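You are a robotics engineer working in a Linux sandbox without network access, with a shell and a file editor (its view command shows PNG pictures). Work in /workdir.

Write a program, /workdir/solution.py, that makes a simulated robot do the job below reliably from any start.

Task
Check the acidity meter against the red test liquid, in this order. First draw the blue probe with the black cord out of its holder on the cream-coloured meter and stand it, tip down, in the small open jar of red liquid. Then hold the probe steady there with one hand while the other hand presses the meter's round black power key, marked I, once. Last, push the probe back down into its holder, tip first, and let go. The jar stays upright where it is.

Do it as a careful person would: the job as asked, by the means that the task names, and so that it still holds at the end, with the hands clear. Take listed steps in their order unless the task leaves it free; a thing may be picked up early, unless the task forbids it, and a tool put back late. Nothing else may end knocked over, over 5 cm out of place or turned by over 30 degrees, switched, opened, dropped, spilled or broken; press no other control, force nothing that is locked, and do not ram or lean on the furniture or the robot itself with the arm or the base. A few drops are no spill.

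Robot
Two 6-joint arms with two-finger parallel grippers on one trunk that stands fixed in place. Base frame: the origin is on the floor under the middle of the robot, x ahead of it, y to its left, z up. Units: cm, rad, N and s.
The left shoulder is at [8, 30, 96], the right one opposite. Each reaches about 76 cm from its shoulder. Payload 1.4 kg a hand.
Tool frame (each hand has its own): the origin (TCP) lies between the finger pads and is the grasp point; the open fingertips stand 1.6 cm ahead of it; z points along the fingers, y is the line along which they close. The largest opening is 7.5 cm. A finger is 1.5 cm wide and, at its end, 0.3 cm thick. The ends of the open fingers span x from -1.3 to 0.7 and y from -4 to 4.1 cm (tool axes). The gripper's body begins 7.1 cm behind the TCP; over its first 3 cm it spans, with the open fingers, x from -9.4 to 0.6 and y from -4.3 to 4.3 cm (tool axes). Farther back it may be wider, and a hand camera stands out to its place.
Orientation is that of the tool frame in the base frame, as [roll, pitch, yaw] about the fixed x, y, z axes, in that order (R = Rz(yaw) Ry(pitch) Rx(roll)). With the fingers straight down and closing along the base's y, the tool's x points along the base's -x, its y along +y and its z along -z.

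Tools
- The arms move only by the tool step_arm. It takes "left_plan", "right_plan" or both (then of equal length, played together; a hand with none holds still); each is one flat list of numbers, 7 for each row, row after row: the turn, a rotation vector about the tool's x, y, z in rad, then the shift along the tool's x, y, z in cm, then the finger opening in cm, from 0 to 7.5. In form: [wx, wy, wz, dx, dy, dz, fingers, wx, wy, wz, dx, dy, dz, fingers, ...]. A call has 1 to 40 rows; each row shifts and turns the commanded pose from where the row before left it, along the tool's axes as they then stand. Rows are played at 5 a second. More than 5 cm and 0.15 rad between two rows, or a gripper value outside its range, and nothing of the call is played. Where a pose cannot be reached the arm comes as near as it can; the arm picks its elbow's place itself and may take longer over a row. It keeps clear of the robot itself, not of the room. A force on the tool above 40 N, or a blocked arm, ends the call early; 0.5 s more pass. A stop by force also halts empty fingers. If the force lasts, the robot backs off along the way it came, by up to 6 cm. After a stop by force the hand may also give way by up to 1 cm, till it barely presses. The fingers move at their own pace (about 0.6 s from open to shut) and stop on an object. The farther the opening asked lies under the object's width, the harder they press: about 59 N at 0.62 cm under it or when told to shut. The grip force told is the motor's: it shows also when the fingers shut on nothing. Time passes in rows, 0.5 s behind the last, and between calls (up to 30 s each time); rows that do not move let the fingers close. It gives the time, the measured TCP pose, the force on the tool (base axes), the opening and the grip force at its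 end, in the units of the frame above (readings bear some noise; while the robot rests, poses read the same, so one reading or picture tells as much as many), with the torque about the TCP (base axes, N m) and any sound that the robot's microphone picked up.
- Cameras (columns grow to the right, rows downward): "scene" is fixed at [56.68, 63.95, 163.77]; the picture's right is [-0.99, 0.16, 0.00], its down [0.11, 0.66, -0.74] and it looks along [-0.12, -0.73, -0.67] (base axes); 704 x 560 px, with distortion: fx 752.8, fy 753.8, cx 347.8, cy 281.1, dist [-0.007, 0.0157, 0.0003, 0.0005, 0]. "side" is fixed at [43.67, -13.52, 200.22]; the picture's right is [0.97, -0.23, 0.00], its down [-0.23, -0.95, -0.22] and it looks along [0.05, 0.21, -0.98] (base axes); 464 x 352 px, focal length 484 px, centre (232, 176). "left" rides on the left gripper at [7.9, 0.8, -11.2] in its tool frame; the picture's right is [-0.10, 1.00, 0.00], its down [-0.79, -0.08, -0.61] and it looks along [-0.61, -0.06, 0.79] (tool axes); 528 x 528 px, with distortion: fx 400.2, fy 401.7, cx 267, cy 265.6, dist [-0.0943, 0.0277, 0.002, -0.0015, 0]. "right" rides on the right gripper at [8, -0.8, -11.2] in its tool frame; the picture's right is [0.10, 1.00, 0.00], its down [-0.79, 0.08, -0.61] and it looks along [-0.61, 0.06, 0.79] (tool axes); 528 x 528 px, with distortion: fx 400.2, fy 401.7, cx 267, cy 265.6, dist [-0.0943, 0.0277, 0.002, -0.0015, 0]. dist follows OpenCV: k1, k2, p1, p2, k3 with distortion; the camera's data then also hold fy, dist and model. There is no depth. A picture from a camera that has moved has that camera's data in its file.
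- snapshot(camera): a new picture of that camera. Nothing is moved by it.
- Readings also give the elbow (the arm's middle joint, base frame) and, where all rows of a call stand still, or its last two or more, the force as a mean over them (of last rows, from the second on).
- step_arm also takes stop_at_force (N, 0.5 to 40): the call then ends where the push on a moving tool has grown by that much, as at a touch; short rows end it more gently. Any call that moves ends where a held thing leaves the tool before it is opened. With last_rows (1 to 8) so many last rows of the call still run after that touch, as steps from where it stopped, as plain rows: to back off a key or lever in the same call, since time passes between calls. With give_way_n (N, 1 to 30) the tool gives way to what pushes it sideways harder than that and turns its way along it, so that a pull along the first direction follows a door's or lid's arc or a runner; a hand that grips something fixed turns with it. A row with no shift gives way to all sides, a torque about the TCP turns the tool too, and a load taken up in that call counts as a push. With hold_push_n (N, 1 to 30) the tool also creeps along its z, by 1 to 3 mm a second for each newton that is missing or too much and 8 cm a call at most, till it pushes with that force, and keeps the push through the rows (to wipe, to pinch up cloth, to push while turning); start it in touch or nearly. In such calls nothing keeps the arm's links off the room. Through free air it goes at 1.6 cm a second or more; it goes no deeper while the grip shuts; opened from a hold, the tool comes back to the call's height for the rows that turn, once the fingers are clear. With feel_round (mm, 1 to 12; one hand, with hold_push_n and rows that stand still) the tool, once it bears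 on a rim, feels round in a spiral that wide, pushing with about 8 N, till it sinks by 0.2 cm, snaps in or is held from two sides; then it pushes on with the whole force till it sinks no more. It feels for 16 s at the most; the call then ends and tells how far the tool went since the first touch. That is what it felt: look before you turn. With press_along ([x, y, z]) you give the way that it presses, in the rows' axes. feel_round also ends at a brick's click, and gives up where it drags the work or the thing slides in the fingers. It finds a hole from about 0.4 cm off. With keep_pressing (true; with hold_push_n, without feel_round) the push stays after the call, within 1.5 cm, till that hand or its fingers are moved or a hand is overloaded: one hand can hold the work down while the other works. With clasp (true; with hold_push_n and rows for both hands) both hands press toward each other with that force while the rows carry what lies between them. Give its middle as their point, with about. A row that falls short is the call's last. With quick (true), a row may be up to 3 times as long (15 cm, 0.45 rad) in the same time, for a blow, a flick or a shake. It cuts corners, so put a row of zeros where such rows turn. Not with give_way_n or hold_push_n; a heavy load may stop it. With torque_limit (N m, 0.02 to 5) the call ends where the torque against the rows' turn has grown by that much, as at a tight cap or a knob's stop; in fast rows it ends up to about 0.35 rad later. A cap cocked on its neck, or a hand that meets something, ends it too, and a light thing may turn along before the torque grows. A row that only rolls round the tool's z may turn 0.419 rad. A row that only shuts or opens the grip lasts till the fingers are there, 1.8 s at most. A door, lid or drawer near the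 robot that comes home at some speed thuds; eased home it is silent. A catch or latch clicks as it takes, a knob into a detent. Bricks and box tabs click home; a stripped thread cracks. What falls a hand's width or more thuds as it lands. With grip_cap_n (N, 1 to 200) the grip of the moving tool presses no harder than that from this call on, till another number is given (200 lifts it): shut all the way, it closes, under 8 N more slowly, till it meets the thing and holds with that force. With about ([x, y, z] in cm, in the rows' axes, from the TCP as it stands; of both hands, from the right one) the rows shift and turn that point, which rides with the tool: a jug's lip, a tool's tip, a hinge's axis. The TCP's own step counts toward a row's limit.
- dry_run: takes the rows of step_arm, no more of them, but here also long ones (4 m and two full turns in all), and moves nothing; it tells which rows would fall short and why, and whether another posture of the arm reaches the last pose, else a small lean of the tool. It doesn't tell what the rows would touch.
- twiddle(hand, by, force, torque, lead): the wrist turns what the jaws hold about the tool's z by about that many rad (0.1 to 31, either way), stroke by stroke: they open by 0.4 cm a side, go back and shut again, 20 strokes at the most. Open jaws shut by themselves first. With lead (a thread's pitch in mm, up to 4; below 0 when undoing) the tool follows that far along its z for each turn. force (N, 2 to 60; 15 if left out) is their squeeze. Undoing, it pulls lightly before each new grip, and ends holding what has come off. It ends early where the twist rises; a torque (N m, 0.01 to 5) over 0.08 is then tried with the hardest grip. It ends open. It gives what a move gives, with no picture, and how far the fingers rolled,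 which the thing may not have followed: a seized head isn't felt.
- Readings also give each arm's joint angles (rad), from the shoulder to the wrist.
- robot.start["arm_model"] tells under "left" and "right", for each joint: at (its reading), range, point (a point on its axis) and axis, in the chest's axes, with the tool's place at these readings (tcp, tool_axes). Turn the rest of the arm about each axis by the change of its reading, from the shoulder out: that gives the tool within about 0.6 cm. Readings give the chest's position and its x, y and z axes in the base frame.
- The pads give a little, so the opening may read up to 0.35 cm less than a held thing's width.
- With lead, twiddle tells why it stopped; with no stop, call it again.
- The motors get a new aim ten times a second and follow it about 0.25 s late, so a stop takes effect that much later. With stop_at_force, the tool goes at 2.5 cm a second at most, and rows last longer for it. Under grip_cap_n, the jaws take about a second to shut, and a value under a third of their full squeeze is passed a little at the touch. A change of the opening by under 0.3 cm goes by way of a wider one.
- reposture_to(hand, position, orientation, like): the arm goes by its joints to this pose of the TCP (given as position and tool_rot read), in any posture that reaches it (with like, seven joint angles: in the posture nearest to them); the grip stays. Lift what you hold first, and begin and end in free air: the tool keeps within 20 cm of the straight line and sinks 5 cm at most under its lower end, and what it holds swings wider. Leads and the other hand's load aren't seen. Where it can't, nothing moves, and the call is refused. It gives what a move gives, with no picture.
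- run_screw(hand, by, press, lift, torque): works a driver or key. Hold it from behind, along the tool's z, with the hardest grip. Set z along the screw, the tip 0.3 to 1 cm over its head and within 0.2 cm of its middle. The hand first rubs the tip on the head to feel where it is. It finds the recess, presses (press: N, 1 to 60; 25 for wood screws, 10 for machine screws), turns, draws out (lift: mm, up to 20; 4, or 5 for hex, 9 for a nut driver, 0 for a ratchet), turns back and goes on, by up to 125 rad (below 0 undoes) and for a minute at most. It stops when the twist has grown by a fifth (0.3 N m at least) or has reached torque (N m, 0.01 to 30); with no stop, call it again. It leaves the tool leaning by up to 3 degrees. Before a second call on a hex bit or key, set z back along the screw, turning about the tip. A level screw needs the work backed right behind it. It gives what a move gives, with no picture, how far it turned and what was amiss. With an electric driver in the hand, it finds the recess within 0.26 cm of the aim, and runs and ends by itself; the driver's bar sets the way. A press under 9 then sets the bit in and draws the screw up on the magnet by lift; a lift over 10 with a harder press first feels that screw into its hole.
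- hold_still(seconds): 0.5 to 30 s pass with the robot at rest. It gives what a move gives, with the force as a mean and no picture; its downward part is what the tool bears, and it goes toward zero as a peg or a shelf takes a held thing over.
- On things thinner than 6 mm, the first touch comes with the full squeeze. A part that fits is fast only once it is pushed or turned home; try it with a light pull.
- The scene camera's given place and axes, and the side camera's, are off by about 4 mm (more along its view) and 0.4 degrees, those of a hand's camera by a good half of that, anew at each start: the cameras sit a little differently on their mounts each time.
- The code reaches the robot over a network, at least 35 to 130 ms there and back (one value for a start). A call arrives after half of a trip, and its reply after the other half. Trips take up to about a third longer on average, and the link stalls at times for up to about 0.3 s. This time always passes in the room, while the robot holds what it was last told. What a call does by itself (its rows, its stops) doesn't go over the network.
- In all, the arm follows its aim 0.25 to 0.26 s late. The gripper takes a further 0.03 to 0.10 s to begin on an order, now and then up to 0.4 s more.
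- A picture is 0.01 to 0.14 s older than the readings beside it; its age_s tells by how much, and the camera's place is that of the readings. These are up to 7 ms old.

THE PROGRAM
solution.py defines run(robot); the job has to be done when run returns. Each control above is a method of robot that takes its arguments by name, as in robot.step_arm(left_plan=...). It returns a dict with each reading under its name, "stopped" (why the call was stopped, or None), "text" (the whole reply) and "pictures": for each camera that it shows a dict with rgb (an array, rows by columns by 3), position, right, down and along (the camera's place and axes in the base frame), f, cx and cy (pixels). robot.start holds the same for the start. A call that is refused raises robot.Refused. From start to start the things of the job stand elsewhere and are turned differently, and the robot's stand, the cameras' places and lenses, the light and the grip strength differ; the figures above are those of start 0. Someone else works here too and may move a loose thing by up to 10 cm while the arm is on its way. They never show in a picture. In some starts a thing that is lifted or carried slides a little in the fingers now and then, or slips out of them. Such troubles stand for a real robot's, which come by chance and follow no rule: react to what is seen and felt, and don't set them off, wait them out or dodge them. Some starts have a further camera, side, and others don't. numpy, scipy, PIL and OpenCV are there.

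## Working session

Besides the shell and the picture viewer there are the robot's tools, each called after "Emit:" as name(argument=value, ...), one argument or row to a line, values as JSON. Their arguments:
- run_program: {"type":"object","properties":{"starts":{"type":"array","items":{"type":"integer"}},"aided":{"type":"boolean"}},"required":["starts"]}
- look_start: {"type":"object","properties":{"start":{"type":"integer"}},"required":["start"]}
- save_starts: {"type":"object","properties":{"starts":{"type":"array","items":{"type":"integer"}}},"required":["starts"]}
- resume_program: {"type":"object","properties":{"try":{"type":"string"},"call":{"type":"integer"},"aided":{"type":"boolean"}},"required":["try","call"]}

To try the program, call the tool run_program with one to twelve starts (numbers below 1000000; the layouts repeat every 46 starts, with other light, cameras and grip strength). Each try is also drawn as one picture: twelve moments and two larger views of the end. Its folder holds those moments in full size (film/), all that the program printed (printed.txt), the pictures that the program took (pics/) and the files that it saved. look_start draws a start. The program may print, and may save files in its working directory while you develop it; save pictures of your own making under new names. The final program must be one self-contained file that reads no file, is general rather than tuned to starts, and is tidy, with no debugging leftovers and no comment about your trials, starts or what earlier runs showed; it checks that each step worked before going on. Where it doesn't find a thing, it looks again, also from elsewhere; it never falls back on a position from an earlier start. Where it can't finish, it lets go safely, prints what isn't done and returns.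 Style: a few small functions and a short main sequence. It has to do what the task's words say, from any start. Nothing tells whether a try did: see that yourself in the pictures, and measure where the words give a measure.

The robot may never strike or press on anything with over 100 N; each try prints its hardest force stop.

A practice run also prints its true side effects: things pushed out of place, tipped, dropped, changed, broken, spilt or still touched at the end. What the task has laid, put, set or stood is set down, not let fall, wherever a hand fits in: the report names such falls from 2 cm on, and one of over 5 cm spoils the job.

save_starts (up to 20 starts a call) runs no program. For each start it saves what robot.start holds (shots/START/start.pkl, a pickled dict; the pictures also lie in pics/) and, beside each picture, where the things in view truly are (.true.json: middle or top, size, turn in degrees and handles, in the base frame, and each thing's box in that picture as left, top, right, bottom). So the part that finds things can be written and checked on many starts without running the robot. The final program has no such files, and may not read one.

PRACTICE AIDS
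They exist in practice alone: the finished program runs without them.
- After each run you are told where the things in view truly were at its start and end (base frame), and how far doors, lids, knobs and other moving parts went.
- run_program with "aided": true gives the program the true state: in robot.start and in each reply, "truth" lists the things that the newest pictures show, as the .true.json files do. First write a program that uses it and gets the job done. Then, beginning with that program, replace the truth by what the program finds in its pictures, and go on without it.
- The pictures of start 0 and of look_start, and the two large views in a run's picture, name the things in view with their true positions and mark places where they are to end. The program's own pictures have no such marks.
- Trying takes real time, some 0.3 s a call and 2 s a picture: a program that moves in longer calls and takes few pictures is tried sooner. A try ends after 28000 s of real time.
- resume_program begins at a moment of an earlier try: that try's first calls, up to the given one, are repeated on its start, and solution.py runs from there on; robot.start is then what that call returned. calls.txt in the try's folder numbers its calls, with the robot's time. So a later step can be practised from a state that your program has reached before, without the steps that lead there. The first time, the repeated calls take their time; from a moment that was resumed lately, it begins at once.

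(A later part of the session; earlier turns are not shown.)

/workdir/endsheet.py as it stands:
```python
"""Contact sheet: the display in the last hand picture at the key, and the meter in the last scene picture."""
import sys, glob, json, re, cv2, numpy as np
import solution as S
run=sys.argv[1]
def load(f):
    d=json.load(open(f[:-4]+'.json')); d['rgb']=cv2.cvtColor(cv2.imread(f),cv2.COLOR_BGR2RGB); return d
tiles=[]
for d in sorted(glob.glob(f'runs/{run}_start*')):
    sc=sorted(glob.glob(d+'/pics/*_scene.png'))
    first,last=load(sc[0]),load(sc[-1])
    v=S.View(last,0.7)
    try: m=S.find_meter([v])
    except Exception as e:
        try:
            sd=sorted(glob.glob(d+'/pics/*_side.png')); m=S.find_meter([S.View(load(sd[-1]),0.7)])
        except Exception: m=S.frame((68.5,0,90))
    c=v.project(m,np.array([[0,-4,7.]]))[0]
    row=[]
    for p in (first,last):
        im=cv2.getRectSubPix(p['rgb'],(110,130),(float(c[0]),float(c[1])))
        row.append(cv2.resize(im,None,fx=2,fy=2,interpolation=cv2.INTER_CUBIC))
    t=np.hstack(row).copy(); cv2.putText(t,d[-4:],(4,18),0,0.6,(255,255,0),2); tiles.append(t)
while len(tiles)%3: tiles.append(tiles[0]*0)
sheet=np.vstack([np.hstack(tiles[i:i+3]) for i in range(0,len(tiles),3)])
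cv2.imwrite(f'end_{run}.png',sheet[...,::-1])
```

```bash
cd /workdir && sed -n 1,420p solution.py
```

```text
"""Check the acidity meter: probe into the red liquid, power key, probe back into its holder.

Lengths are in cm and poses are 4x4 matrices in the base frame. The meter's frame has its origin
on the bench under the holder, x towards the meter's back and z up. The probe's frame has its
origin at the tip and z towards the cord.
"""
import re
from collections import namedtuple
from contextlib import suppress
from itertools import product

import cv2
import numpy as np
from scipy.optimize import least_squares
from scipy.spatial.distance import cdist
from scipy.spatial.transform import Rotation

X, Y, Z = np.eye(3)
BENCH = 90.0
RANDOM = np.random.default_rng(0)


class Trouble(Exception):
    """A step did not work."""


# ---------------------------------------------------------------- geometry

def unit(v):
    return v / np.maximum(np.linalg.norm(v, axis=-1, keepdims=True), 1e-9)


def frame(place=(0, 0, 0), axes=np.eye(3)):
    place = np.asarray(place, float)
    pose = np.zeros(np.broadcast_shapes(place.shape[:-1], axes.shape[:-2]) + (4, 4))
    pose[..., :3, :3], pose[..., :3, 3], pose[..., 3, 3] = axes, place, 1
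    return pose


def turn(vector):
    return frame(axes=Rotation.from_rotvec(vector).as_matrix())


def about(axis, angle):
    """Rotation about a coordinate axis, for any array of angles."""
    k, angle = np.cross(np.eye(3), axis), np.asarray(angle)[..., None, None]
    return frame(axes=np.eye(3) + np.sin(angle) * k + (1 - np.cos(angle)) * (k @ k))


def nudge(x, pivot=(0, 0, 0)):
    """Shift x[:3] and rotation vector x[3:6] about a pivot."""
    return frame(x[..., :3] + pivot) @ turn(x[..., 3:6]) @ frame(np.negative(pivot))


def offset(pose, goal):
    """The nudge that takes a pose to a goal."""
    step = np.linalg.inv(pose) @ goal
    return np.r_[step[:3, 3], Rotation.from_matrix(step[:3, :3]).as_rotvec()]


def apply(pose, points):
    points = np.asarray(points, float)
    moved = points @ np.swapaxes(pose[..., :3, :3], -1, -2)
    return moved + (pose[..., :3, 3] if points.ndim == 1 else pose[..., None, :3, 3])


def ring(radius, count=24):
    angle = np.arange(count) * 2 * np.pi / count
    return radius * (np.outer(np.cos(angle), X) + np.outer(np.sin(angle), Y))


def search(cost, spread, count, rounds):
    """The offset within +-spread of least cost, found by sampling ever closer to the best ones."""
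    tries = RANDOM.uniform(-1, 1, (count, len(spread)))
    tries[0] = 0
    for k in range(rounds):
        costs = np.concatenate([cost(part * spread) for part in np.array_split(tries, len(tries) // 500 + 1)])
        best = tries[np.argsort(costs)[:15]]
        size = np.where(RANDOM.random((300, len(spread))) < 0.15, 0.5, 0.25 * 0.6 ** k)  # a few leap far
        tries = np.vstack([best, np.clip(np.repeat(best, 20, axis=0) + RANDOM.normal(0, size), -1, 1)])
    return best[0] * spread


# ---------------------------------------------------------------- shapes of the things

FACE = frame((-4.03, -5.1, 3.45)) @ about(Y, -0.376)  # on the power key, z out of the sloped face
CASE = np.array([(x, y, z) for y in (-2.14, -13.09)
                 for x, z in ((-6.91, 0.7), (-6.91, 2.15), (4.96, 6.84), (6.79, 6.84), (6.79, 0.7))])
DISPLAY = apply(FACE, [(x, y, 0.03) for x in (2.96, 6.53) for y in (1.48, -6.48)])
KEYS = [apply(FACE, ring(0.8, 14) + y * Y) for y in (0, -5)]
LIQUID = np.vstack([ring(1.9) + z * Z for z in (0.3, 3.8)])
DISC = np.vstack([ring(2.6) + z * Z for z in (0.0, 1.4)])
FINGER = np.array([[(-3.2, 3.82, -1.7), (-1.25, 3.71, 0.6), (-0.2, 3.79, 1.7)],
                   [(0.75, 3.88, 1.7), (0.75, 4.31, -0.9), (0.75, 4.64, -2.0)]])  # edges of an open finger
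SHAFT, COLLAR, GRIP = 0.565, 11.0, 12.6  # radius, and heights of the black cap's edge and of the grip on it
HOLDER_FLOOR, HOLDER_RIM, JAR_FLOOR, JAR_RIM = 0.95, 8.1, 0.4, 7.5


def border(line, eye, inside, sign=1):
    """Points along a line of a body's silhouette, with outward normals (inward if sign is -1)."""
    edges = []
    for a, b in zip(line, line[1:]):
        normal, count = unit(np.cross(b - a, a - eye)), int(np.linalg.norm(b - a) / 0.7) + 1
        normal *= sign * np.sign(normal @ (a - inside))
        edges += [(a + (b - a) * (k + 0.5) / count, normal) for k in range(count)]
    return edges


def outline(corners, eye, sign=1):
    middle = corners.mean(0)
    along = unit(middle - eye)
    across = unit(np.cross(Z, along))
    flat = (corners - eye) @ np.c_[across, np.cross(along, across)] / ((corners - eye) @ along)[:, None]
    hull = cv2.convexHull(flat.astype('f4') * 1000, returnPoints=False).ravel()
    return border(corners[np.r_[hull, hull[0]]], eye, middle, sign)


def finger_edges(eye):
    return sum((border(line, eye, finger.mean((0, 1)), -1)
                for finger in (FINGER, FINGER * (1, -1, 1)) for line in finger), [])


def meter_edges(eye):
    return outline(CASE, eye) + sum((outline(part, eye, -1) for part in [DISPLAY] + KEYS), [])


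def probe_edges(eye):
    """The shaft's sides, the cap's lower edge and, last, the round tip."""
    side, angles = unit(np.cross(Z, eye)), np.linspace(-0.7, 0.7, 4)
    front, down = np.cross(side, Z), unit(np.cross(side, eye - SHAFT * Z))
    edges = [(h * Z + s * SHAFT * side, s * unit(np.cross(Z, eye - s * SHAFT * side)))
             for h in np.linspace(0.9, 10.6, 20) for s in (-1, 1)]
    edges += [(COLLAR * Z + 0.65 * (np.cos(a) * front + 0.6 * np.sin(a) * side), Z) for a in angles]
    return edges + [(SHAFT * (Z + normal), normal) for normal in (np.cos(a) * down + np.sin(a) * side for a in angles)]


# A shape is first sought by the contrast in a tone across a breadth, at its edges up to the `last` one (the probe's
# tip turns red when wet). It is then fitted to steps of at least a given size in a fine tone.
Shape = namedtuple('Shape', 'edges tone breadth last fine_tone least')
METER = Shape(meter_edges, 'light', 0.35, None, 'light', 4)
PROBE = Shape(probe_edges, 'blue', 0.4, -4, 'tint', 8)
FINGERS = Shape(finger_edges, 'light', 0.15, None, 'light', 4)
JAR = Shape(lambda eye: outline(LIQUID, eye), 'red', 0.55, None, 'red', 4)
LID = Shape(lambda eye: outline(DISC, eye), 'red', 0.55, None, 'red', 4)
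SURE = 0.62  # share of the meter's edges that must agree
DOUBT, TWITCHES = np.array([1.4, 1.4, 1.4, 0.05, 0.05, 0.05]), 1e-3 * np.eye(7, 6, -1)


# ---------------------------------------------------------------- seeing

class View:
    """A picture and its camera, whose pose may misplace things by about `doubt` cm."""

    def __init__(self, picture, doubt):
        r, g, b = cv2.split(cv2.GaussianBlur(picture['rgb'].astype('f4'), (0, 0), 0.7))
        self.tones = dict(light=(r + g + b) / 3, blue=np.minimum(2 * b - 2.5 * r, 4.6 * r - 2 * b).clip(0),
                          tint=np.maximum(b - r + 25, r - g - 10),
                          red=150 * np.log((r + 25) * (np.minimum(b, g) + 25) / (g + 25) ** 2).clip(0, None))
        axes = np.column_stack([picture[k] for k in ('right', 'down', 'along')])
        self.pose = frame(picture['position'], Rotation.from_matrix(axes).as_matrix())
        self.focal = np.array([picture['f'], picture.get('fy', picture['f'])], 'f4')
        self.centre = np.array([picture['cx'], picture['cy']], 'f4')
        self.dist = [float(k) for k in picture.get('dist', [0] * 5)[:4]]
        self.doubt = doubt

    def project(self, pose, points):
        x, y, z = np.moveaxis(apply(np.linalg.inv(self.pose) @ pose, points), -1, 0)
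        x, y = (np.clip(v / np.maximum(z, 0.01), -1.5, 1.5) for v in (x, y))
        k1, k2, p1, p2 = self.dist
        r = x * x + y * y
        gain = 1 + r * (k1 + k2 * r) + 2 * (p1 * y + p2 * x)
        return self.centre + self.focal * np.stack([x * gain + p2 * r, y * gain + p1 * r], -1)

    def step(self, tone, inner, outer):
        """How much the tone falls from the inner to the outer pixels; zero outside the picture."""
        a, b = (cv2.remap(self.tones[tone], pixels.astype('f4'), None, cv2.INTER_LINEAR, borderValue=np.nan)
                for pixels in (inner, outer))
        return np.nan_to_num(a - b)

    def edges(self, shape, pose, last=None):
        eye = apply(np.linalg.inv(pose), self.pose[:3, 3])
        points, normals = map(np.array, zip(*shape.edges(eye)[:last]))
        return points, normals, points - eye

    def misses(self, shape, poses, reach):
        """For the edge points that show within `reach` cm of the first pose: by how many pixels (coarser ones
        from close by) each pose misses them. Also how many points were sought."""
        points, normals, rays = self.edges(shape, poses[0])
        pixels, scale = self.project(poses, points), self.focal[0] / np.linalg.norm(rays, axis=1).mean()
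        along = unit(self.project(poses[0], points + 0.1 * unit(np.cross(normals, rays))) - pixels[0])
        across = along[:, None, ::-1] * (-1, 1)
        width = max(2.5, reach * scale)
        offsets = np.arange(-width, width + 0.1, 0.25)
        line = pixels[0, :, None] + offsets[:, None] * across
        fall = self.step(shape.fine_tone, line - 0.7 * across, line + 0.7 * across)
        best = (fall * np.exp(-(offsets / width / 2) ** 2)).argmax(1)
        peak = fall[np.arange(len(best)), best]
        weight = np.maximum(fall - 0.6 * peak[:, None], 0) * (abs(offsets - offsets[best, None]) < 1.6)
        misses = ((pixels - pixels[0]) * across[:, 0]).sum(-1) - weight @ offsets / (weight.sum(1) + 1e-9)
        found = (peak > shape.least) & (abs(offsets[best]) < width - 0.3)
        return misses[:, found] / max(1, 0.07 * scale), len(points)


def contrast(views, shape, pose, pivot=(0, 0, 0)):
    """Scores offsets from a pose by how well the shape's edges part the tones in each of the pictures."""
    models = [view.edges(shape, pose, shape.last)[:2] for view in views]

    def score(x):
        poses = pose @ nudge(x, pivot)
        steps = [view.step(shape.tone, *(view.project(poses, p + side * shape.breadth * n) for side in (-1, 1)))
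                 for view, (p, n) in zip(views, models)]
        shares = np.array([np.tanh(step / 15).mean(1) for step in steps])
        return (np.tanh(2.5 * shares) / 1.5 if len(views) > 1 else shares).mean(0)
    return score


def sketch(views, shape, pose, spread, pivot, count):
    """The offset within +-spread from a pose at which a shape stands out best."""
    spread, score = np.add(spread, 1e-6), contrast(views, shape, pose, pivot)
    return search(lambda x: 0.02 * ((x / spread) ** 2).sum(1) - score(x), spread, count, 9)


def refine(views, shape, pose, spread, pivot, rough):
    """Fit a shape from a rough offset on; gives its pose and each view's share of agreeing edges."""
    # The unknowns are the shape's offset and each view's own error, all in units of their spreads.
    scales = np.concatenate([np.add(spread, 1e-6)] + [view.doubt * DOUBT * (len(views) > 1) for view in views])
    x = np.r_[rough / scales[:6], np.zeros(6 * len(views))]
    picks = [np.kron(np.r_[1, own], np.eye(6)) * scales for own in np.eye(len(views))]
    for reach in (0.6, 0.4, 0.3, 0.3):
        found = [view.misses(shape, pose @ nudge(pick @ x + TWITCHES, pivot), reach)
                 for view, pick in zip(views, picks)]
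        slopes = np.vstack([(m[1:] - m[0]).T / TWITCHES.max() @ pick for (m, _), pick in zip(found, picks)])
        level = np.concatenate([m[0] for m, _ in found]) - slopes @ x
        for _ in range(3):
            weighted = slopes.T / (1 + ((level + slopes @ x) / 0.8) ** 2)
            x = np.linalg.solve(weighted @ slopes + 2 * np.eye(len(x)), -weighted @ level)
    return pose @ nudge((x * scales)[:6], pivot), np.array([(abs(m[0]) < 1.2).sum() / total for m, total in found])


def locate(views, shape, pose, spread, pivot=(0, 0, 0), count=3000):
    return refine(views, shape, pose, spread, pivot, sketch(views, shape, pose, spread, pivot, count))


def register(view, meter, shift, angle):
    """Correct a view's camera pose so that it shows the meter where it is; gives the share of agreeing edges."""
    eye = apply(np.linalg.inv(meter), view.pose[:3, 3])
    seen, (share,) = locate([view], METER, meter, [shift] * 3 + [angle] * 3, eye, int(6000 * shift))
    if share > SURE:
        view.pose, view.doubt = meter @ np.linalg.inv(seen) @ view.pose, 0.05
    return share


def find_jar(views, near, reach):
    """The jar of red liquid within reach of a place, as locate gives it. Other red things are blotted out in turn."""
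    for _ in range(3):
        jar, shares = locate(views, JAR, near, [reach, reach, 0, 0, 0, 0], count=int(12 * reach ** 2))
        lid, as_lid = locate(views, LID, jar, [3, 3, 0, 0, 0, 0], count=300)
        if shares.max() > 0.4 and shares.sum() > max(0.6, as_lid.sum()):
            return jar, shares
        for view in views:
            cv2.fillConvexPoly(view.tones['red'], cv2.convexHull(view.project(lid, 1.2 * DISC).astype('i4')), 0)
    raise Trouble('the jar is not to be seen')


def find_meter(views):
    """The meter's pose. It is sought by its own shape and by the blue probe in its holder."""
    fits = []
    for view in views:
        rough = locate([view], PROBE, frame((70, 0, BENCH + HOLDER_FLOOR)), [20, 35, 0, 0, 0, 0], count=20000)[0]
        fits.append(locate([view], METER, rough @ frame(-HOLDER_FLOOR * Z), [2, 2, 0, 0, 0, 1.0]))
        fits.append(locate([view], METER, frame((70, 0, BENCH)), [20, 35, 0, 0, 0, 0.8], -7 * Y, 40000))
    meter, (share,) = max(fits, key=lambda fit: fit[1][0])
    if share < 0.5:
        raise Trouble('the meter is not to be seen')
    return meter


def see_probe(views, guess, spread, pivot):
    """The probe's pose near a guess, and how well each view shows it. Few edges tell its place along its own axis,
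    so that stays near the sketch."""
    rough = sketch(views, PROBE, guess, spread, pivot * Z, 6000)
    pose, shares = refine(views, PROBE, guess @ frame(rough[2] * Z), [*spread[:2], 0.3, *spread[3:]], pivot * Z,
                          rough * (1, 1, 0, 1, 1, 1))
    return pose, shares * (shares.max() > 0.25)


def is_on(view, meter):
    """Whether the display shows writing. A line across that meets five dark strokes; a cord or a finger is one."""
    grid = np.stack(np.meshgrid(np.linspace(3.9, 5.6, 16), np.linspace(-6.1, 1.1, 110), 0), -1)[:, :, 0]
    light = cv2.remap(view.tones['light'], view.project(meter @ FACE, grid).astype('f4'), None, cv2.INTER_LINEAR)
    return np.diff(light < 0.7 * np.percentile(light, 75), axis=0).sum(0).mean() / 2 > 3

# ---------------------------------------------------------------- one arm

LOWEST = np.array([-2.5, -1.53, 0.44, -1.53, -1.53, -2.05])  # the elbow stays bent, lest it snap through
HIGHEST = np.array([2.5, 2.05, 3.05, 1.53, 1.53, 2.05])
FRICTION = np.radians([0.15, 0.55, 0.45, 0.4, 0.22, 0.15])  # by this the joints trail their command
WRIST = (-6, 0, 24.5)  # from the elbow
UPPER, FORE, CRANK = 26.4, np.linalg.norm(WRIST), np.arctan2(-WRIST[0], WRIST[2])
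WIDE, AJAR = 7.5, 4.5

# Balls (x, y, z, radius) that stand for a finger, the hand's body and the forearm.
FINGER_BALLS = np.array([(0.2, 0.2, 1, 0.8), (-0.7, 0.3, -0.7, 1.5), (-1.6, 0.5, -3, 2.3),
                         (-1.8, 0.3, -5.8, 2.6), (-6.5, 0.3, -5.8, 2.9)])
HAND_BALLS = np.array([(x, y, -7.5, 2.8) for x in (-2, -7) for y in (-2, 2)]
                      + [(-4.4, 0, z, 3.4) for z in (-11.5, -15, -18)] + [(-10.5, 0, -16.6, 4)]
                      + [(x, 0, -11.8, 1.3) for x in (1, 3.2, 5.3)])
FOREARM_BALLS = np.array([(0, 0, 0, 5), (-6, 0, 6, 4), (-6, 0, 12, 3.5), (-6, 0, 18, 3.5), (*WRIST, 4.5)])
PROBE_BALLS = np.array([(0, 0, z, 0.6) for z in (0.6, 3, 6, 9)] + [(0, 0, z, 1.3) for z in (11.5, 14, 17)])


def pitched(pitch):
    """A hand that points along x and down by pitch, its camera below it."""
    return about(Y, np.pi / 2 + pitch)


def place_balls(pose, balls):
    centres = apply(pose, balls[:, :3])
    return np.concatenate([centres, np.broadcast_to(balls[:, 3:], centres.shape[:-1] + (1,))], -1)


class Arm:
    """Kinematics, calibration and motion of one arm. Joint angles are as the motors read them."""

    def __init__(self, robot, name, side):
        self.robot, self.name, self.side = robot, name, side
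        self.base = np.array([6, 30 * side, 96.0])
        self.bias, self.sightings = np.zeros(9), []  # errors of the six joints and of the base
        self.mount_share = 0.6  # of the fingers' edges, in the picture that the camera's mount was fitted by
        self.opening, self.held = WIDE, None  # held: the probe's pose in the tool frame
        self.read(robot.start)
        self.sent, self.aim = self.reading, self.q
        self.mount = self.given_mount = np.linalg.inv(self.reading) @ View(robot.start['pictures'][name], 0).pose
        self.home = self.joints(frame((24, 40 * side, 115)) @ about(Z, 0.3 * side) @ pitched(1.0))[0]

    def read(self, reply):
        axes = Rotation.from_euler('xyz', reply[self.name + '_tool_rot']).as_matrix()
        self.gap = reply[self.name + '_opening']
        self.note(frame(reply[self.name + '_position'], axes))

    def note(self, reading):
        self.reading = reading
        self.q, self.exact = (self.joints(reading, np.zeros(9), elbow)[0] for elbow in (LOWEST[2], 0))

    def links(self, q=None, bias=None):
        """Poses of the forearm and the tool."""
        bias = self.bias if bias is None else bias
        a = np.moveaxis((self.exact if q is None else q) + bias[:6], -1, 0)
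        forearm = (frame(self.base + bias[6:]) @ about(Z, a[0]) @ frame(2 * X) @ about(Y, a[1])
                   @ frame(UPPER * Z) @ about(Y, a[2]))
        return forearm, (forearm @ frame(WRIST) @ about(Y, a[3]) @ frame(7.4 * Z)
                         @ about(X, a[4]) @ about(Z, a[5]) @ frame((4.4, 0, 16.63)))

    def tool(self, q=None, bias=None):
        return self.links(q, bias)[1]

    def joints(self, tool, bias=None, elbow=LOWEST[2]):
        """Joint angles for tool poses, and the reach to spare in cm (negative where out of reach)."""
        bias = self.bias if bias is None else bias
        x, y, z = np.moveaxis(apply(tool, (-4.4, 0, -16.63)) - self.base - bias[6:], -1, 0)
        swing = np.arctan2(y, x)
        m = about(Z, -swing) @ tool
        slope = (np.arctan2(m[..., 0, 2], m[..., 2, 2]) + 1.5) % (2 * np.pi) - 1.5
        r, z = np.hypot(x, y) - 2 - 7.4 * np.sin(slope), z - 7.4 * np.cos(slope)
        bend = np.arccos(np.clip((r * r + z * z - UPPER ** 2 - FORE ** 2) / (2 * UPPER * FORE), -1, 1))
        bend = np.maximum(bend, elbow + bias[2] - CRANK)
        lift = np.arctan2(r, z) - np.arctan2(FORE * np.sin(bend), UPPER + FORE * np.cos(bend))
        q = np.stack([swing, lift, bend + CRANK, slope - lift - bend - CRANK, -np.arcsin(m[..., 1, 2].clip(-1, 1)),
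                      np.arctan2(m[..., 1, 0], m[..., 1, 1])], -1) - bias[:6]
        free = np.minimum(np.delete(q - LOWEST, 2, -1).min(-1), (HIGHEST - q).min(-1))
        return q, np.minimum(UPPER + FORE - 0.1 - np.hypot(r, z), 15 * free)

    def heading(self, place):
        return np.arctan2(*(place - self.base)[1::-1])

    def above(self, tool, by):
        """Joint angles for a tool pose that is raised by the shoulder alone, which needs no further reach."""
        return self.joints(tool)[0] - np.eye(6)[1] * by / np.linalg.norm(tool[:3, 3] - self.base)

    def probe(self):
        return self.tool() @ self.held

    def balls(self, q=None, laden=False):
        forearm, tool = self.links(q)
        finger = FINGER_BALLS + (0, self.opening / 2 if self.held is None else 0.75, 0, 0)
        hand = [finger, finger * (1, -1, 1, 1), HAND_BALLS]
        if laden and self.held is not None:
            hand.append(place_balls(self.held, PROBE_BALLS[:4]))
        hand.append([(8.75, 0.8 * self.side, -12.25, 1.55)])  # the camera
        return np.concatenate([place_balls(forearm, FOREARM_BALLS), place_balls(tool, np.vstack(hand))], -2)

    def calibrate(self, camera, marks):
        """Refit the arm's errors, given where its camera truly is now, as judged by these marks."""
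        self.sightings.append((self.exact, apply(np.linalg.inv(camera), marks), marks))
        q, seen, marks = map(np.array, zip(*self.sightings))
        weights = np.r_[np.full(len(q) - 1, 1.5), 5.0][:, None, None]

        def misses(bias):
            errors = weights * (apply(self.tool(q, bias) @ self.mount, seen) - marks)
            return np.r_[errors.ravel(), bias[:6] / 0.04, bias[6:] / (0.8, 0.8, 0.4)]
        self.bias = least_squares(misses, self.bias).x

    def send(self, aims, rest=2, **options):
        """Command joint angles row by row; gives the reply's text."""
        rows = []
        for aim in np.clip(np.reshape(aims, (-1, 6)), LOWEST - 0.02, HIGHEST):
            whole = offset(self.sent, self.tool(aim, np.zeros(9)))
            parts = int(max(np.linalg.norm(whole[:3]) / 4.8, np.linalg.norm(whole[3:]) / 0.14)) + 1
            for pose in self.tool(np.linspace(self.aim, aim, parts + 1)[1:], np.zeros(9)):
                step, self.sent = offset(self.sent, pose), pose
                rows.append(np.r_[step[3:], step[:3], self.opening])
            self.aim = aim
        rows += [np.r_[np.zeros(6), self.opening]] * rest
        patience = 6  # a row that falls short ends its call, and the others are sent again
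        while rows:
            reply = self.robot.step_arm(**{self.name + '_plan': np.ravel(rows[:40]).tolist()}, **options)
            self.read(reply)
            short = re.search(r'out of reach.*?row (\d+)', reply['text'])
            rows, patience = rows[int(short[1]) if short else 40:], patience - bool(short)
            if reply['stopped'] or patience < 0:
```

```bash
cd /workdir && for d in runs/044_start*; do echo "$d: $(wc -l < $d/printed.txt) lines: $(head -c 400 $d/printed.txt | tr '\n' '|')"; done; python keysheet.py 044; python endsheet.py 044; ls -la key_044.png end_044.png; cat keysheet.py
```

```text
runs/044_start1472: 0 lines: 
runs/044_start1473: 0 lines: 
runs/044_start1475: 0 lines: 
runs/044_start1476: 0 lines: 
runs/044_start1478: 0 lines: 
runs/044_start1480: 0 lines: 
runs/044_start1482: 0 lines: 
runs/044_start1484: 0 lines: 
runs/044_start1489: 0 lines: 
runs/044_start1499: 0 lines: 
runs/044_start1506: 0 lines: 
runs/044_start1513: 0 lines: 
-rw-r--r-- 1 agent agent 1844551 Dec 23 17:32 end_044.png
-rw-r--r-- 1 agent agent 3447377 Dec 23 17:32 key_044.png
"""Contact sheet: the right hand's picture and the scene picture just after the key press."""
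import sys, glob, os, re, cv2, numpy as np
run=sys.argv[1]; tiles=[]
for d in sorted(glob.glob(f'runs/{run}_start*')):
    names=sorted(os.path.basename(f) for f in glob.glob(d+'/pics/*.png'))
    cams=[n[4:-4] for n in names]
    runs=[i for i in range(4,len(cams)-2) if cams[i-1]==cams[i]=='right' and cams[i+1]=='scene']
    i=runs[-1]
    a,b=cv2.imread(f'{d}/pics/{names[i]}'),cv2.imread(f'{d}/pics/{names[i+1]}')
    t=np.hstack([cv2.resize(a,(290,290),interpolation=cv2.INTER_AREA),cv2.resize(b,(364,290),interpolation=cv2.INTER_AREA)])
    cv2.putText(t,d[-4:]+' '+names[i][:3],(4,18),0,0.6,(0,255,255),2); tiles.append(t)
while len(tiles)%3: tiles.append(tiles[0]*0)
cv2.imwrite(f'key_{run}.png',np.vstack([np.hstack(tiles[i:i+3]) for i in range(0,len(tiles),3)]))
```

```bash
cd /workdir && sed -n 420,800p solution.py
```

```text
            if reply['stopped'] or patience < 0:
                self.sent, self.aim = self.reading, self.q
                raise Trouble(f"the {self.name} arm was stopped: {reply['stopped'] or 'out of reach'}")
        return reply['text']

    def follow(self, path, pace):
        """Go smoothly through joint angles at about pace cm a row, commanding ahead by the friction."""
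        path = np.vstack([self.q, path])
        moved = np.linalg.norm(np.diff(self.tool(path)[:, :3, 3], axis=0), axis=1)
        way = np.r_[0, np.cumsum(np.maximum(moved, 35 * np.linalg.norm(np.diff(path, axis=0), axis=1)) + 1e-6)]
        times = (1 - np.cos(np.linspace(0, np.pi, int(1.6 * way[-1] / pace) + 3))) / 2 * way[-1]
        path = np.column_stack([np.interp(times, way, joint) for joint in path.T])
        lag, aims = np.clip(self.aim - self.q, -FRICTION, FRICTION), []
        for q, step in zip(path[1:], np.diff(path, axis=0)):
            lag = lag + (np.sign(step) * FRICTION - lag) * np.minimum(1, 2 * abs(step) / FRICTION)
            aims.append(q + lag)
        self.send(aims)

    def glide(self, goal, pace=1.2):
        """Go straight to a tool pose."""
        here = self.tool()
        self.follow(self.joints(here @ nudge(np.outer(np.linspace(0, 1, 9)[1:], offset(here, goal))))[0], pace)

    def steer(self, joints, measure, change, rows=1):
        """Shift the command of some joints, so that a measure of the tool's pose changes by so much."""
        values, step = measure(self.tool(self.q + TWITCHES)), np.zeros(6)
        step[joints] = np.linalg.solve((values[1:] - values[0])[joints].T / TWITCHES.max(), change)
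        return self.send(self.aim + np.outer(np.arange(1, rows + 1) / rows, step))

    def centre(self, point, goal, within=0.1):
        """Bring a point of the tool over a goal. The wrist does it, as it sticks least. A point nearly level with
        the wrist needs the whole arm, which is sent upward too, as it sags when its joints reverse."""
        for _ in range(10):
            place = apply(self.tool(), point)
            miss, far = (goal - place)[:2], np.hypot(*(goal - place)[:2])
            if far < within:
                return
            if apply(self.links()[0], WRIST)[2] - place[2] > 8:
                self.steer([3, 4], lambda tool: apply(tool, point)[:, :2], 0.7 * miss, int(far / 0.5) + 2)
            else:
                step = self.joints(frame(np.r_[0.7 * miss, 1.5 * far]) @ self.tool())[0] - self.q
                self.send(self.aim + np.outer((0.5, 1), step))

    def lower(self, by):
        """Command the tool down by the shoulder alone: near the bench that leaves its place as it is."""
        self.steer([1], lambda tool: tool[:, 2:3, 3], [-by], int(abs(by) / 0.4) + 2)

    def level(self, point, height, within=0.35, falling=False):
        """Bring a point of the tool to a height, or as far down as it will go. A command goes unanswered
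        while friction takes it up, unless the tool was falling already; beyond that the tool is borne."""
        miss, unanswered, still = apply(self.tool(), point)[2] - height, 1.6 * falling, not falling
        for _ in range(16):
            if abs(miss) < within or unanswered > 2.9:
                return
            step = np.sign(miss) * max(abs(np.clip(0.7 * miss, -3, 0.7)), 0.5 if still else 0.2)
            self.lower(step)
            fell = miss + height - apply(self.tool(), point)[2]
            unanswered = 0 if step < 0 else 1.6 if fell > 0.6 * step else unanswered + step - fell
            miss, still = miss - fell, abs(fell) < 0.1

    def fingers(self, opening):
        self.opening = opening
        self.send([], rest=6, grip_cap_n=35)

# ---------------------------------------------------------------- the work cell

# Boxes (least and greatest corner, in the meter's frame) that the arms keep out of: the meter up to its sloped
# face, the bench, the holder, and room for what stands to the right, to the left and behind.
KEEP_OUT = np.array([[(-7, -13, 0), (7, -2, 7)], [(-41, -150, -50), (90, 150, 0)], [(-1, -1, 0), (1, 1, HOLDER_RIM)],
                     [(-11, -90, 0), (90, -18.5, 11)], [(-10, -90, 0), (90, -25, 20)],
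                     [(-22, -90, 0), (90, -38, 30)], [(-35, -90, 0), (90, -50, 36)],
                     [(-11, 9, 0), (90, 90, 6)], [(-27, 38, 0), (90, 90, 10)], [(9, -90, 0), (90, 90, 25)]])
# The arc in which the cord hangs from the probe's top towards the meter.
CORD = np.array([(0, 0, 1.5), (2, 0, 3), (4, 0, 2), (5.5, 0, -2), (6.5, 0, -7), (8.5, 0, -12)])


class Cell:
    """What is known of the bench, and moves of the arms that keep clear of it."""

    def __init__(self, robot):
        self.robot, self.left, self.right = robot, Arm(robot, 'left', 1), Arm(robot, 'right', -1)
        self.meter = self.jar = self.probe = None  # probe: its pose while no hand holds it
        self.carrier = self.style = None  # the hand that reaches the holder, and its grip on the probe
        self.meter_seen = self.jar_seen = False  # in the latest pictures
        self.was_on = None
        self.fixed = {name: None for name in ('scene', 'side') if name in robot.start['pictures']}

    def other(self, arm):
        return self.right if arm is self.left else self.left

    def clearance(self, arm, q, travelling):
        """The gap round each ball of an arm. The probe and its cord count only while the arm travels."""
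        balls, other = arm.balls(q, travelling), self.other(arm)
        near, probe = other.balls(laden=True) + (0, 0, 0, 0.7), self.probe if other.held is None else other.probe()
        if travelling and probe is not None:
            near = np.vstack([near, place_balls(probe, PROBE_BALLS)])
        centres, radii = balls[..., :3].reshape(-1, 3), balls[..., 3].ravel()
        local = apply(np.linalg.inv(self.meter), centres)
        boxes = [np.linalg.norm(local - local.clip(low, high), axis=1) for low, high in KEEP_OUT]
        boxes[0] = np.maximum(boxes[0], apply(np.linalg.inv(FACE), local)[:, 2])
        gaps = np.minimum(np.min(boxes, 0), (cdist(centres, near[:, :3]) - near[:, 3]).min(1))
        if self.jar is not None:  # the jar tips easily and is given 1 cm more
            x, y, z = (centres - self.jar[:3, 3]).T
            gaps = np.minimum(gaps, np.hypot((np.hypot(x, y) - 2.3).clip(0), (z - JAR_RIM).clip(0)) - 1)
        if travelling and probe is not None:  # the cord is given a wide berth, but bars no way
            cord = apply(frame(apply(probe, 15 * Z), self.meter[:3, :3]), CORD)
            gaps = np.minimum(gaps, radii + 0.5 + 0.5 * (cdist(centres, cord).min(1) - radii).clip(0))
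        return (gaps - radii).reshape(balls.shape[:-1])

    def choose(self, arm, poses, spread, wish=lambda x: 0, travelling=False, anyway=False):
        """The offsets x within +-spread whose tool poses(x) are best reached and clear, and their cost.
        Unless the arm has to move anyway, too little room is a trouble."""
        def rate(x):
            q, spare = arm.joints(poses(x))
            gaps = self.clearance(arm, q, travelling)
            tight = (np.maximum(0, 3.5 + 1.5 * travelling - gaps) ** 2).sum(-1) + 8 * np.maximum(0, 1.5 - spare) ** 2
            barred = np.maximum(0, np.maximum(0.4 - gaps.min(-1), -0.2 * spare)).max(-1)
            return tight.max(-1) + 300 * barred + 2 * ((x / spread) ** 2).sum(-1) + wish(x), barred
        spread = np.array(spread) + 1e-6
        x = search(lambda x: rate(x)[0], spread, 400, 5)
        cost, barred = rate(x[None])
        if barred[0] > 0.2 and not anyway:
            raise Trouble(f'the {arm.name} arm has no room there')
        return poses(x[None])[0], x, cost[0]

    def travel(self, arm, goal):
        """Go to joint angles by a curve that keeps clear of everything."""
        t = np.linspace(0, 1, 21)[1:, None]
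        bulges = np.hstack([t * (1 - t) ** 2, t ** 2 * (1 - t)]) * 6.75
        lowest = np.r_[LOWEST[:2], min(0.7, arm.q[2], goal[2]), LOWEST[3:]]

        def path(x):
            return np.clip(arm.q + t * (goal - arm.q) + bulges @ x.reshape(-1, 2, 6), lowest, HIGHEST)

        def cost(x):
            gaps = self.clearance(arm, path(x), True)
            return (np.maximum(0, 4 - gaps) ** 3).sum((1, 2)) + 60 * (x ** 2).sum(1)
        x = np.zeros((1, 12))
        if cost(x)[0] > 5 and np.linalg.norm(goal - arm.q) > 0.22:  # short ways are best left straight
            x = search(cost, np.array([0.3, 0.5, 0.5, 0.5, 0.3, 0.2] * 2), 200, 5)[None]
        gaps = self.clearance(arm, np.vstack([arm.q, path(x)[0]]), True).min(-1)
        if gaps.min() < min(0.3, gaps[0] - 0.2, gaps[-1] - 0.2):
            raise Trouble(f'the {arm.name} arm finds no free way')
        arm.follow(path(x)[0], 4 if arm.held is None else 2.5)

    def go(self, arm, tool):
        """Travel to a tool pose. An arm that is held back, as by the cord, returns to where it came from."""
        start = arm.q
        self.travel(arm, arm.joints(tool)[0])
        if np.linalg.norm((arm.tool() - tool)[:3, 3]) > 4:
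            self.travel(arm, start)
            raise Trouble(f'the {arm.name} arm is held back')

    def rest(self, arm):
        if abs(arm.q - arm.home).max() > 0.1:
            self.travel(arm, arm.home)
            if abs(arm.q - arm.home).max() > 0.025:  # after a stop, the record of the command may be wrong
                arm.aim = arm.aim + arm.q - arm.home
                arm.sent = arm.tool(arm.aim, np.zeros(9))

    def withdraw(self):
        """Take both hands from wherever they began to their places of rest."""
        for arm in (self.left, self.right):
            if abs(arm.q - arm.home).max() > 0.1:
                rise = max(0, BENCH + 12 - arm.reading[2, 3])
                arm.follow([arm.joints(frame((-0.3 * rise, 0, rise)) @ arm.reading)[0], arm.home], 4)

    def watch(self, arm, points, aside=0.0):
        """Bring a hand's camera to where it sees the points; `aside` asks for another direction.
        The fingers open only there: wide open, they are hooks for the cord."""
        middle, far = points.mean(0), self.other(arm).balls()

        def poses(x):
            eye = (frame(middle) @ about(Z, arm.heading(middle) + x[:, 0]) @ about(Y, 0.45 + x[:, 1])
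                   @ frame(np.outer(-28 - x[:, 2], X)))
            return (eye @ about(Z, x[:, 3]) @ pitched(0.35 + x[:, 4]) @ frame(-arm.mount[:3, 3]))[:, None]

        def unseen(x):
            tool = poses(x)[:, 0]
            into = np.linalg.inv(tool @ arm.mount)
            rays, own = apply(into, points), arm.balls(arm.joints(tool)[0])[:, :-4]
            balls = np.concatenate([own, np.broadcast_to(far, (len(x),) + far.shape)], 1)
            centres = apply(into, balls[..., :3])
            along = np.einsum('npi,nbi->npb', unit(rays), centres).clip(0, np.linalg.norm(rays, axis=2)[..., None])
            miss = np.linalg.norm(along[..., None] * unit(rays)[:, :, None] - centres[:, None], axis=3)
            hidden = (balls[:, None, :, 3] + 0.3 - miss).max(2).clip(0, 1)
            outside = ((abs(rays[..., :2]).max(2) / rays[..., 2].clip(1) - 0.56) * 8).clip(0, 3)
            return 40 * (hidden + outside).mean(1) + 15 * (x[:, 0] - aside) ** 2 * bool(aside)
        opening, arm.opening = arm.opening, WIDE
        try:
            tool = self.choose(arm, poses, [1.0, 0.4, 12, 0.4, 0.3], unseen, travelling=True)[0][0]
        finally:
            arm.opening = opening
        self.go(arm, tool)
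        if opening != WIDE:
            arm.fingers(WIDE)

    def glance(self, arm):
        """A picture from a hand."""
        view = View(self.robot.snapshot(camera=arm.name)['pictures'][arm.name], 0.2)
        arm.note(view.pose @ np.linalg.inv(arm.given_mount))
        view.pose = arm.tool() @ arm.mount
        return view

    def correct(self, arm, view):
        """Calibrate an arm by its picture of the meter; tells whether that shows the meter."""
        if arm.opening == WIDE and arm.mount_share < 0.95:
            tool, (share,) = locate([view], FINGERS, arm.tool(), [0.8, 0.8, 0.8, 0, 0, 0])
            if share > arm.mount_share:
                arm.mount, arm.mount_share = np.linalg.inv(tool) @ view.pose, share
        share = register(view, self.meter, *((0.6, 0.025) if arm.sightings else (2.5, 0.11)))
        if share > SURE:
            arm.calibrate(view.pose, apply(self.meter, CASE))
        return share > 0.45

    def fixed_views(self):
        views = []
        for name, known in self.fixed.items():
            view = View(self.robot.snapshot(camera=name)['pictures'][name], 0.7)
            if known is not None:
                view.pose, view.doubt = known, 0.07
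            views.append(view)
        return views

    def follow_meter(self, views, reach):
        """Keep the meter's place up to date; tells whether it is seen within reach of the last one."""
        if not views:
            return False
        meter, shares = locate(views, METER, self.meter, [reach, reach, 0, 0, 0, reach / 20], -7 * Y, int(1500 * reach))
        if shares.max() > SURE:
            if self.probe is not None and np.hypot(*(self.probe - self.meter)[:2, 3]) < 1:
                self.probe = meter @ np.linalg.inv(self.meter) @ self.probe
            self.meter = meter
        return shares.max() > SURE

    def follow_jar(self, views):
        """Keep the jar's place up to date; tells whether it is seen. Only a clearly better fit counts as a move."""
        jar, shares = refine(views, JAR, self.jar, [0.2, 0.2, 0, 0, 0, 0], 0 * Z, np.zeros(6))
        if shares.max() < 0.6:
            with suppress(Trouble):
                moved, better = find_jar(views, self.jar, 12)
                if better.max() > 0.45 and better.sum() > shares.sum() + 0.3:
                    jar, shares = moved, better
        if shares.max() > 0.3:
            self.jar = jar
        return shares.max() > 0.4

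    def look(self, *arms):
        """New pictures from these hands and the fixed cameras. They keep the places of meter and jar up to date,
        and the meter serves to correct the cameras."""
        hands, fixed = [self.glance(arm) for arm in arms], self.fixed_views()
        sure = [view for view in fixed if view.doubt < 0.1]
        if self.meter is not None:
            for views, reach in ((sure, 0.5), (sure, 12), (hands, 12)):
                self.meter_seen = any([self.follow_meter(views, reach), *map(self.correct, arms, hands)])
                if self.meter_seen:
                    break
            for name, view in zip(self.fixed, fixed):
                if self.fixed[name] is None and register(view, self.meter, 1.2, 0.016) > SURE:
                    self.fixed[name] = view.pose
        if self.jar is not None:
            self.jar_seen = self.follow_jar(hands + fixed)
        return hands + fixed

    def seek(self, find):
        """Find a thing with the fixed cameras or, failing that, with the hands' cameras from several places."""
        with suppress(Trouble):
            return find(self.look())
        self.withdraw()
        views = self.look()
        for swing, arm in product((0.8, 1.2), (self.right, self.left)):
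            with suppress(Trouble):
                return find(views)
            known = arm.bias, arm.sightings[:]
            arm.follow([arm.home - np.eye(6)[0] * swing * arm.side], 4)
            views = self.look(arm)
            arm.bias, arm.sightings = known  # from so far off, a sighting holds for that place alone
            arm.follow([arm.home], 4)
        return find(views)


# ---------------------------------------------------------------- planning

DEPTHS = np.array([-1.3, 0.3, 1.8, 3.5, 5.3])  # of the tip under the holder's rim, on its way in
LEANS = np.array([0.25, 0.25, 0.22, 0.1, 0.05])  # that the holder's play allows at these depths
HOME = HOLDER_RIM - HOLDER_FLOOR
# Where the tip is aimed at the holder's mouth, try by try: a little short, as it swings outward on its way down.
AIMS = [(-0.22, 0), (-0.45, 0), (-0.25, 0.25), (-0.25, -0.25), (-0.22, 0), (0, 0)]
TIPS = np.array([(0.75, 1.25, 1.7), (0.75, -1.25, 1.7)])  # corners of the finger that presses and the one that rests
ANY_GRIP = (0.15, 0, 0.3)  # a grip's style: its pitch, its depth, and by how much the pitch may differ


def grip(spin, pitch, depth):
    """The tool's pose on the probe's cap, in the probe's frame; depth: the cap's place along the fingers."""
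    height, back = (frame(np.multiply.outer(length, Z)) for length in (GRIP + 0.4 * depth, -depth))
    return about(Z, spin) @ height @ pitched(pitch) @ back


def backed(rise, lengths):
    """Shifts of the tool backward and, by the angles `rise`, upward."""
    way = np.outer(np.cos(rise), Z) + np.outer(abs(np.sin(rise)), X)
    return frame(-way[:, None] * np.array(lengths)[:, None])


def holder_path(cell, arm, spin, lean):
    """Probe poses down the holder. It leans towards the arm, which gains reach."""
    inside, tilt = np.maximum(DEPTHS, 0) / 2, np.minimum(abs(lean[:, None]), LEANS)
    return (frame(cell.meter[:3, 3] + np.outer(HOLDER_RIM - inside, Z)) @ about(Z, arm.heading(cell.meter[:3, 3]))
            @ about(Y, -tilt) @ about(Z, spin[:, None]) @ frame(np.outer(inside - DEPTHS, Z)))


def choose_carrier(cell):
    """The hand that takes the probe out and back, and its grip. The left is best: the key is on the right."""
    options = []
    for arm in (cell.left, cell.right):
        def poses(x):
            hold = grip(0, 0.2 + x[:, 2], x[:, 3])[:, None]
            path, upright = (holder_path(cell, arm, x[:, 0], lean) @ hold for lean in (x[:, 1], 0 * x[:, 1]))
            home = frame((DEPTHS[-1] - HOME) * Z) @ upright[:, -1:]
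            return np.concatenate([path, home @ backed(x[:, 4], (0, 3.5, 7))], 1)
        with suppress(Trouble):
            _, x, cost = cell.choose(arm, poses, [0.6, 0.2, 0.45, 1.1, 1.2], lambda x: 30 * x[:, 3] ** 2)
            options.append((cost + 10 * (arm is cell.right) - 60 * (arm is cell.carrier), arm, (0.2 + x[2], x[3], 0)))
    if not options:
        raise Trouble('the holder is out of reach')
    return min(options, key=lambda option: option[0])[1:]


def way_into_holder(cell, arm, spin=0.0, freedom=0.6):
    """Tool poses that bring the held probe from over the holder nearly down to its floor."""
    def poses(x):
        path = holder_path(cell, arm, spin + x[:, 0], x[:, 1]) @ np.linalg.inv(arm.held)
        return np.concatenate([path, path[:, -1:] @ backed(x[:, 2], (3.5, 7))], 1)

    def wish(x):  # a stretched arm is unsteady, so it is to have reach to spare while the tip seeks the mouth
        return 20 * np.maximum(0, 1.5 - arm.joints(poses(x)[:, 0])[1]) ** 2
    return cell.choose(arm, poses, [freedom, 0.25, 1.2], wish, anyway=not freedom)[0][:-2]


def way_into_jar(cell, arm):
    """Tool poses that bring the held probe from over the jar down to its floor. It leans a little away from
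    the hand, which is the best side for it to rest on when it is let go."""
    def poses(x):
        stand = (frame(cell.jar[:3, 3] + 3.5 * Z) @ about(Z, arm.heading(cell.jar[:3, 3]) + x[:, 0])
                 @ about(Y, 0.06 + x[:, 1]) @ frame(-3.5 * Z) @ np.linalg.inv(arm.held))
        return frame(np.outer((JAR_RIM + 1.3, 5, JAR_FLOOR + 0.5), Z)) @ stand[:, None]
    return cell.choose(arm, poses, [1.0, 0.13])[0]


def way_to_probe(cell, arm, style):
    """Tool poses from before the standing probe to its cap, and the probe's pose in the hand there."""
    axis, (pitch, depth, freedom) = cell.probe[:3, 2], style
    probe = frame(cell.probe[:3, 3]) @ turn(unit(np.cross(Z, axis)) * np.arccos(axis[2].clip(-1, 1)))

    def poses(x):
        on = probe @ grip(arm.heading(probe[:3, 3]) + x[:, 0], pitch + x[:, 1], depth)
        return on[:, None] @ backed(x[:, 2], (6, 3, 0))
    way, x, _ = cell.choose(arm, poses, [1.0, freedom, 1.2])
    return way, np.linalg.inv(grip(0, pitch + x[1], depth))


def on_key(cell, arm):
    """The tool's pose with one fingertip on the case and the other raised a little over the power key."""
    face = cell.meter @ FACE

    def poses(x):
        hand = frame(axes=cell.meter[:3, :3]) @ about(Z, 0.1 + x[:, 0]) @ pitched(0.46 + x[:, 1])
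        nx, ny, _ = (face[:3, 2] @ hand[:, :3, :3]).T
        spot = frame(apply(face, np.outer(x[:, 2], X) - 0.15 * Z))
        flat = spot @ hand @ about(Z, np.arctan(ny / nx)) @ frame(-TIPS[0])
        rolled = flat @ frame(TIPS[1]) @ about(Z, 0.16 / np.hypot(nx, ny)) @ frame(-TIPS[1])
        return frame(0.7 * Z) @ rolled[:, None]

    def wish(x):  # the key's middle, and a hand square to the meter and steep enough to keep its camera off the bench
        return x ** 2 @ (15, 100, 150) + 1e4 * np.minimum(x[:, 1], 0) ** 2
    return frame(-0.7 * Z) @ cell.choose(arm, poses, [0.75, 0.3, 0.4], wish)[0][0]


# ---------------------------------------------------------------- where the probe is

def in_holder(cell, probe, deeper=-0.5):
```

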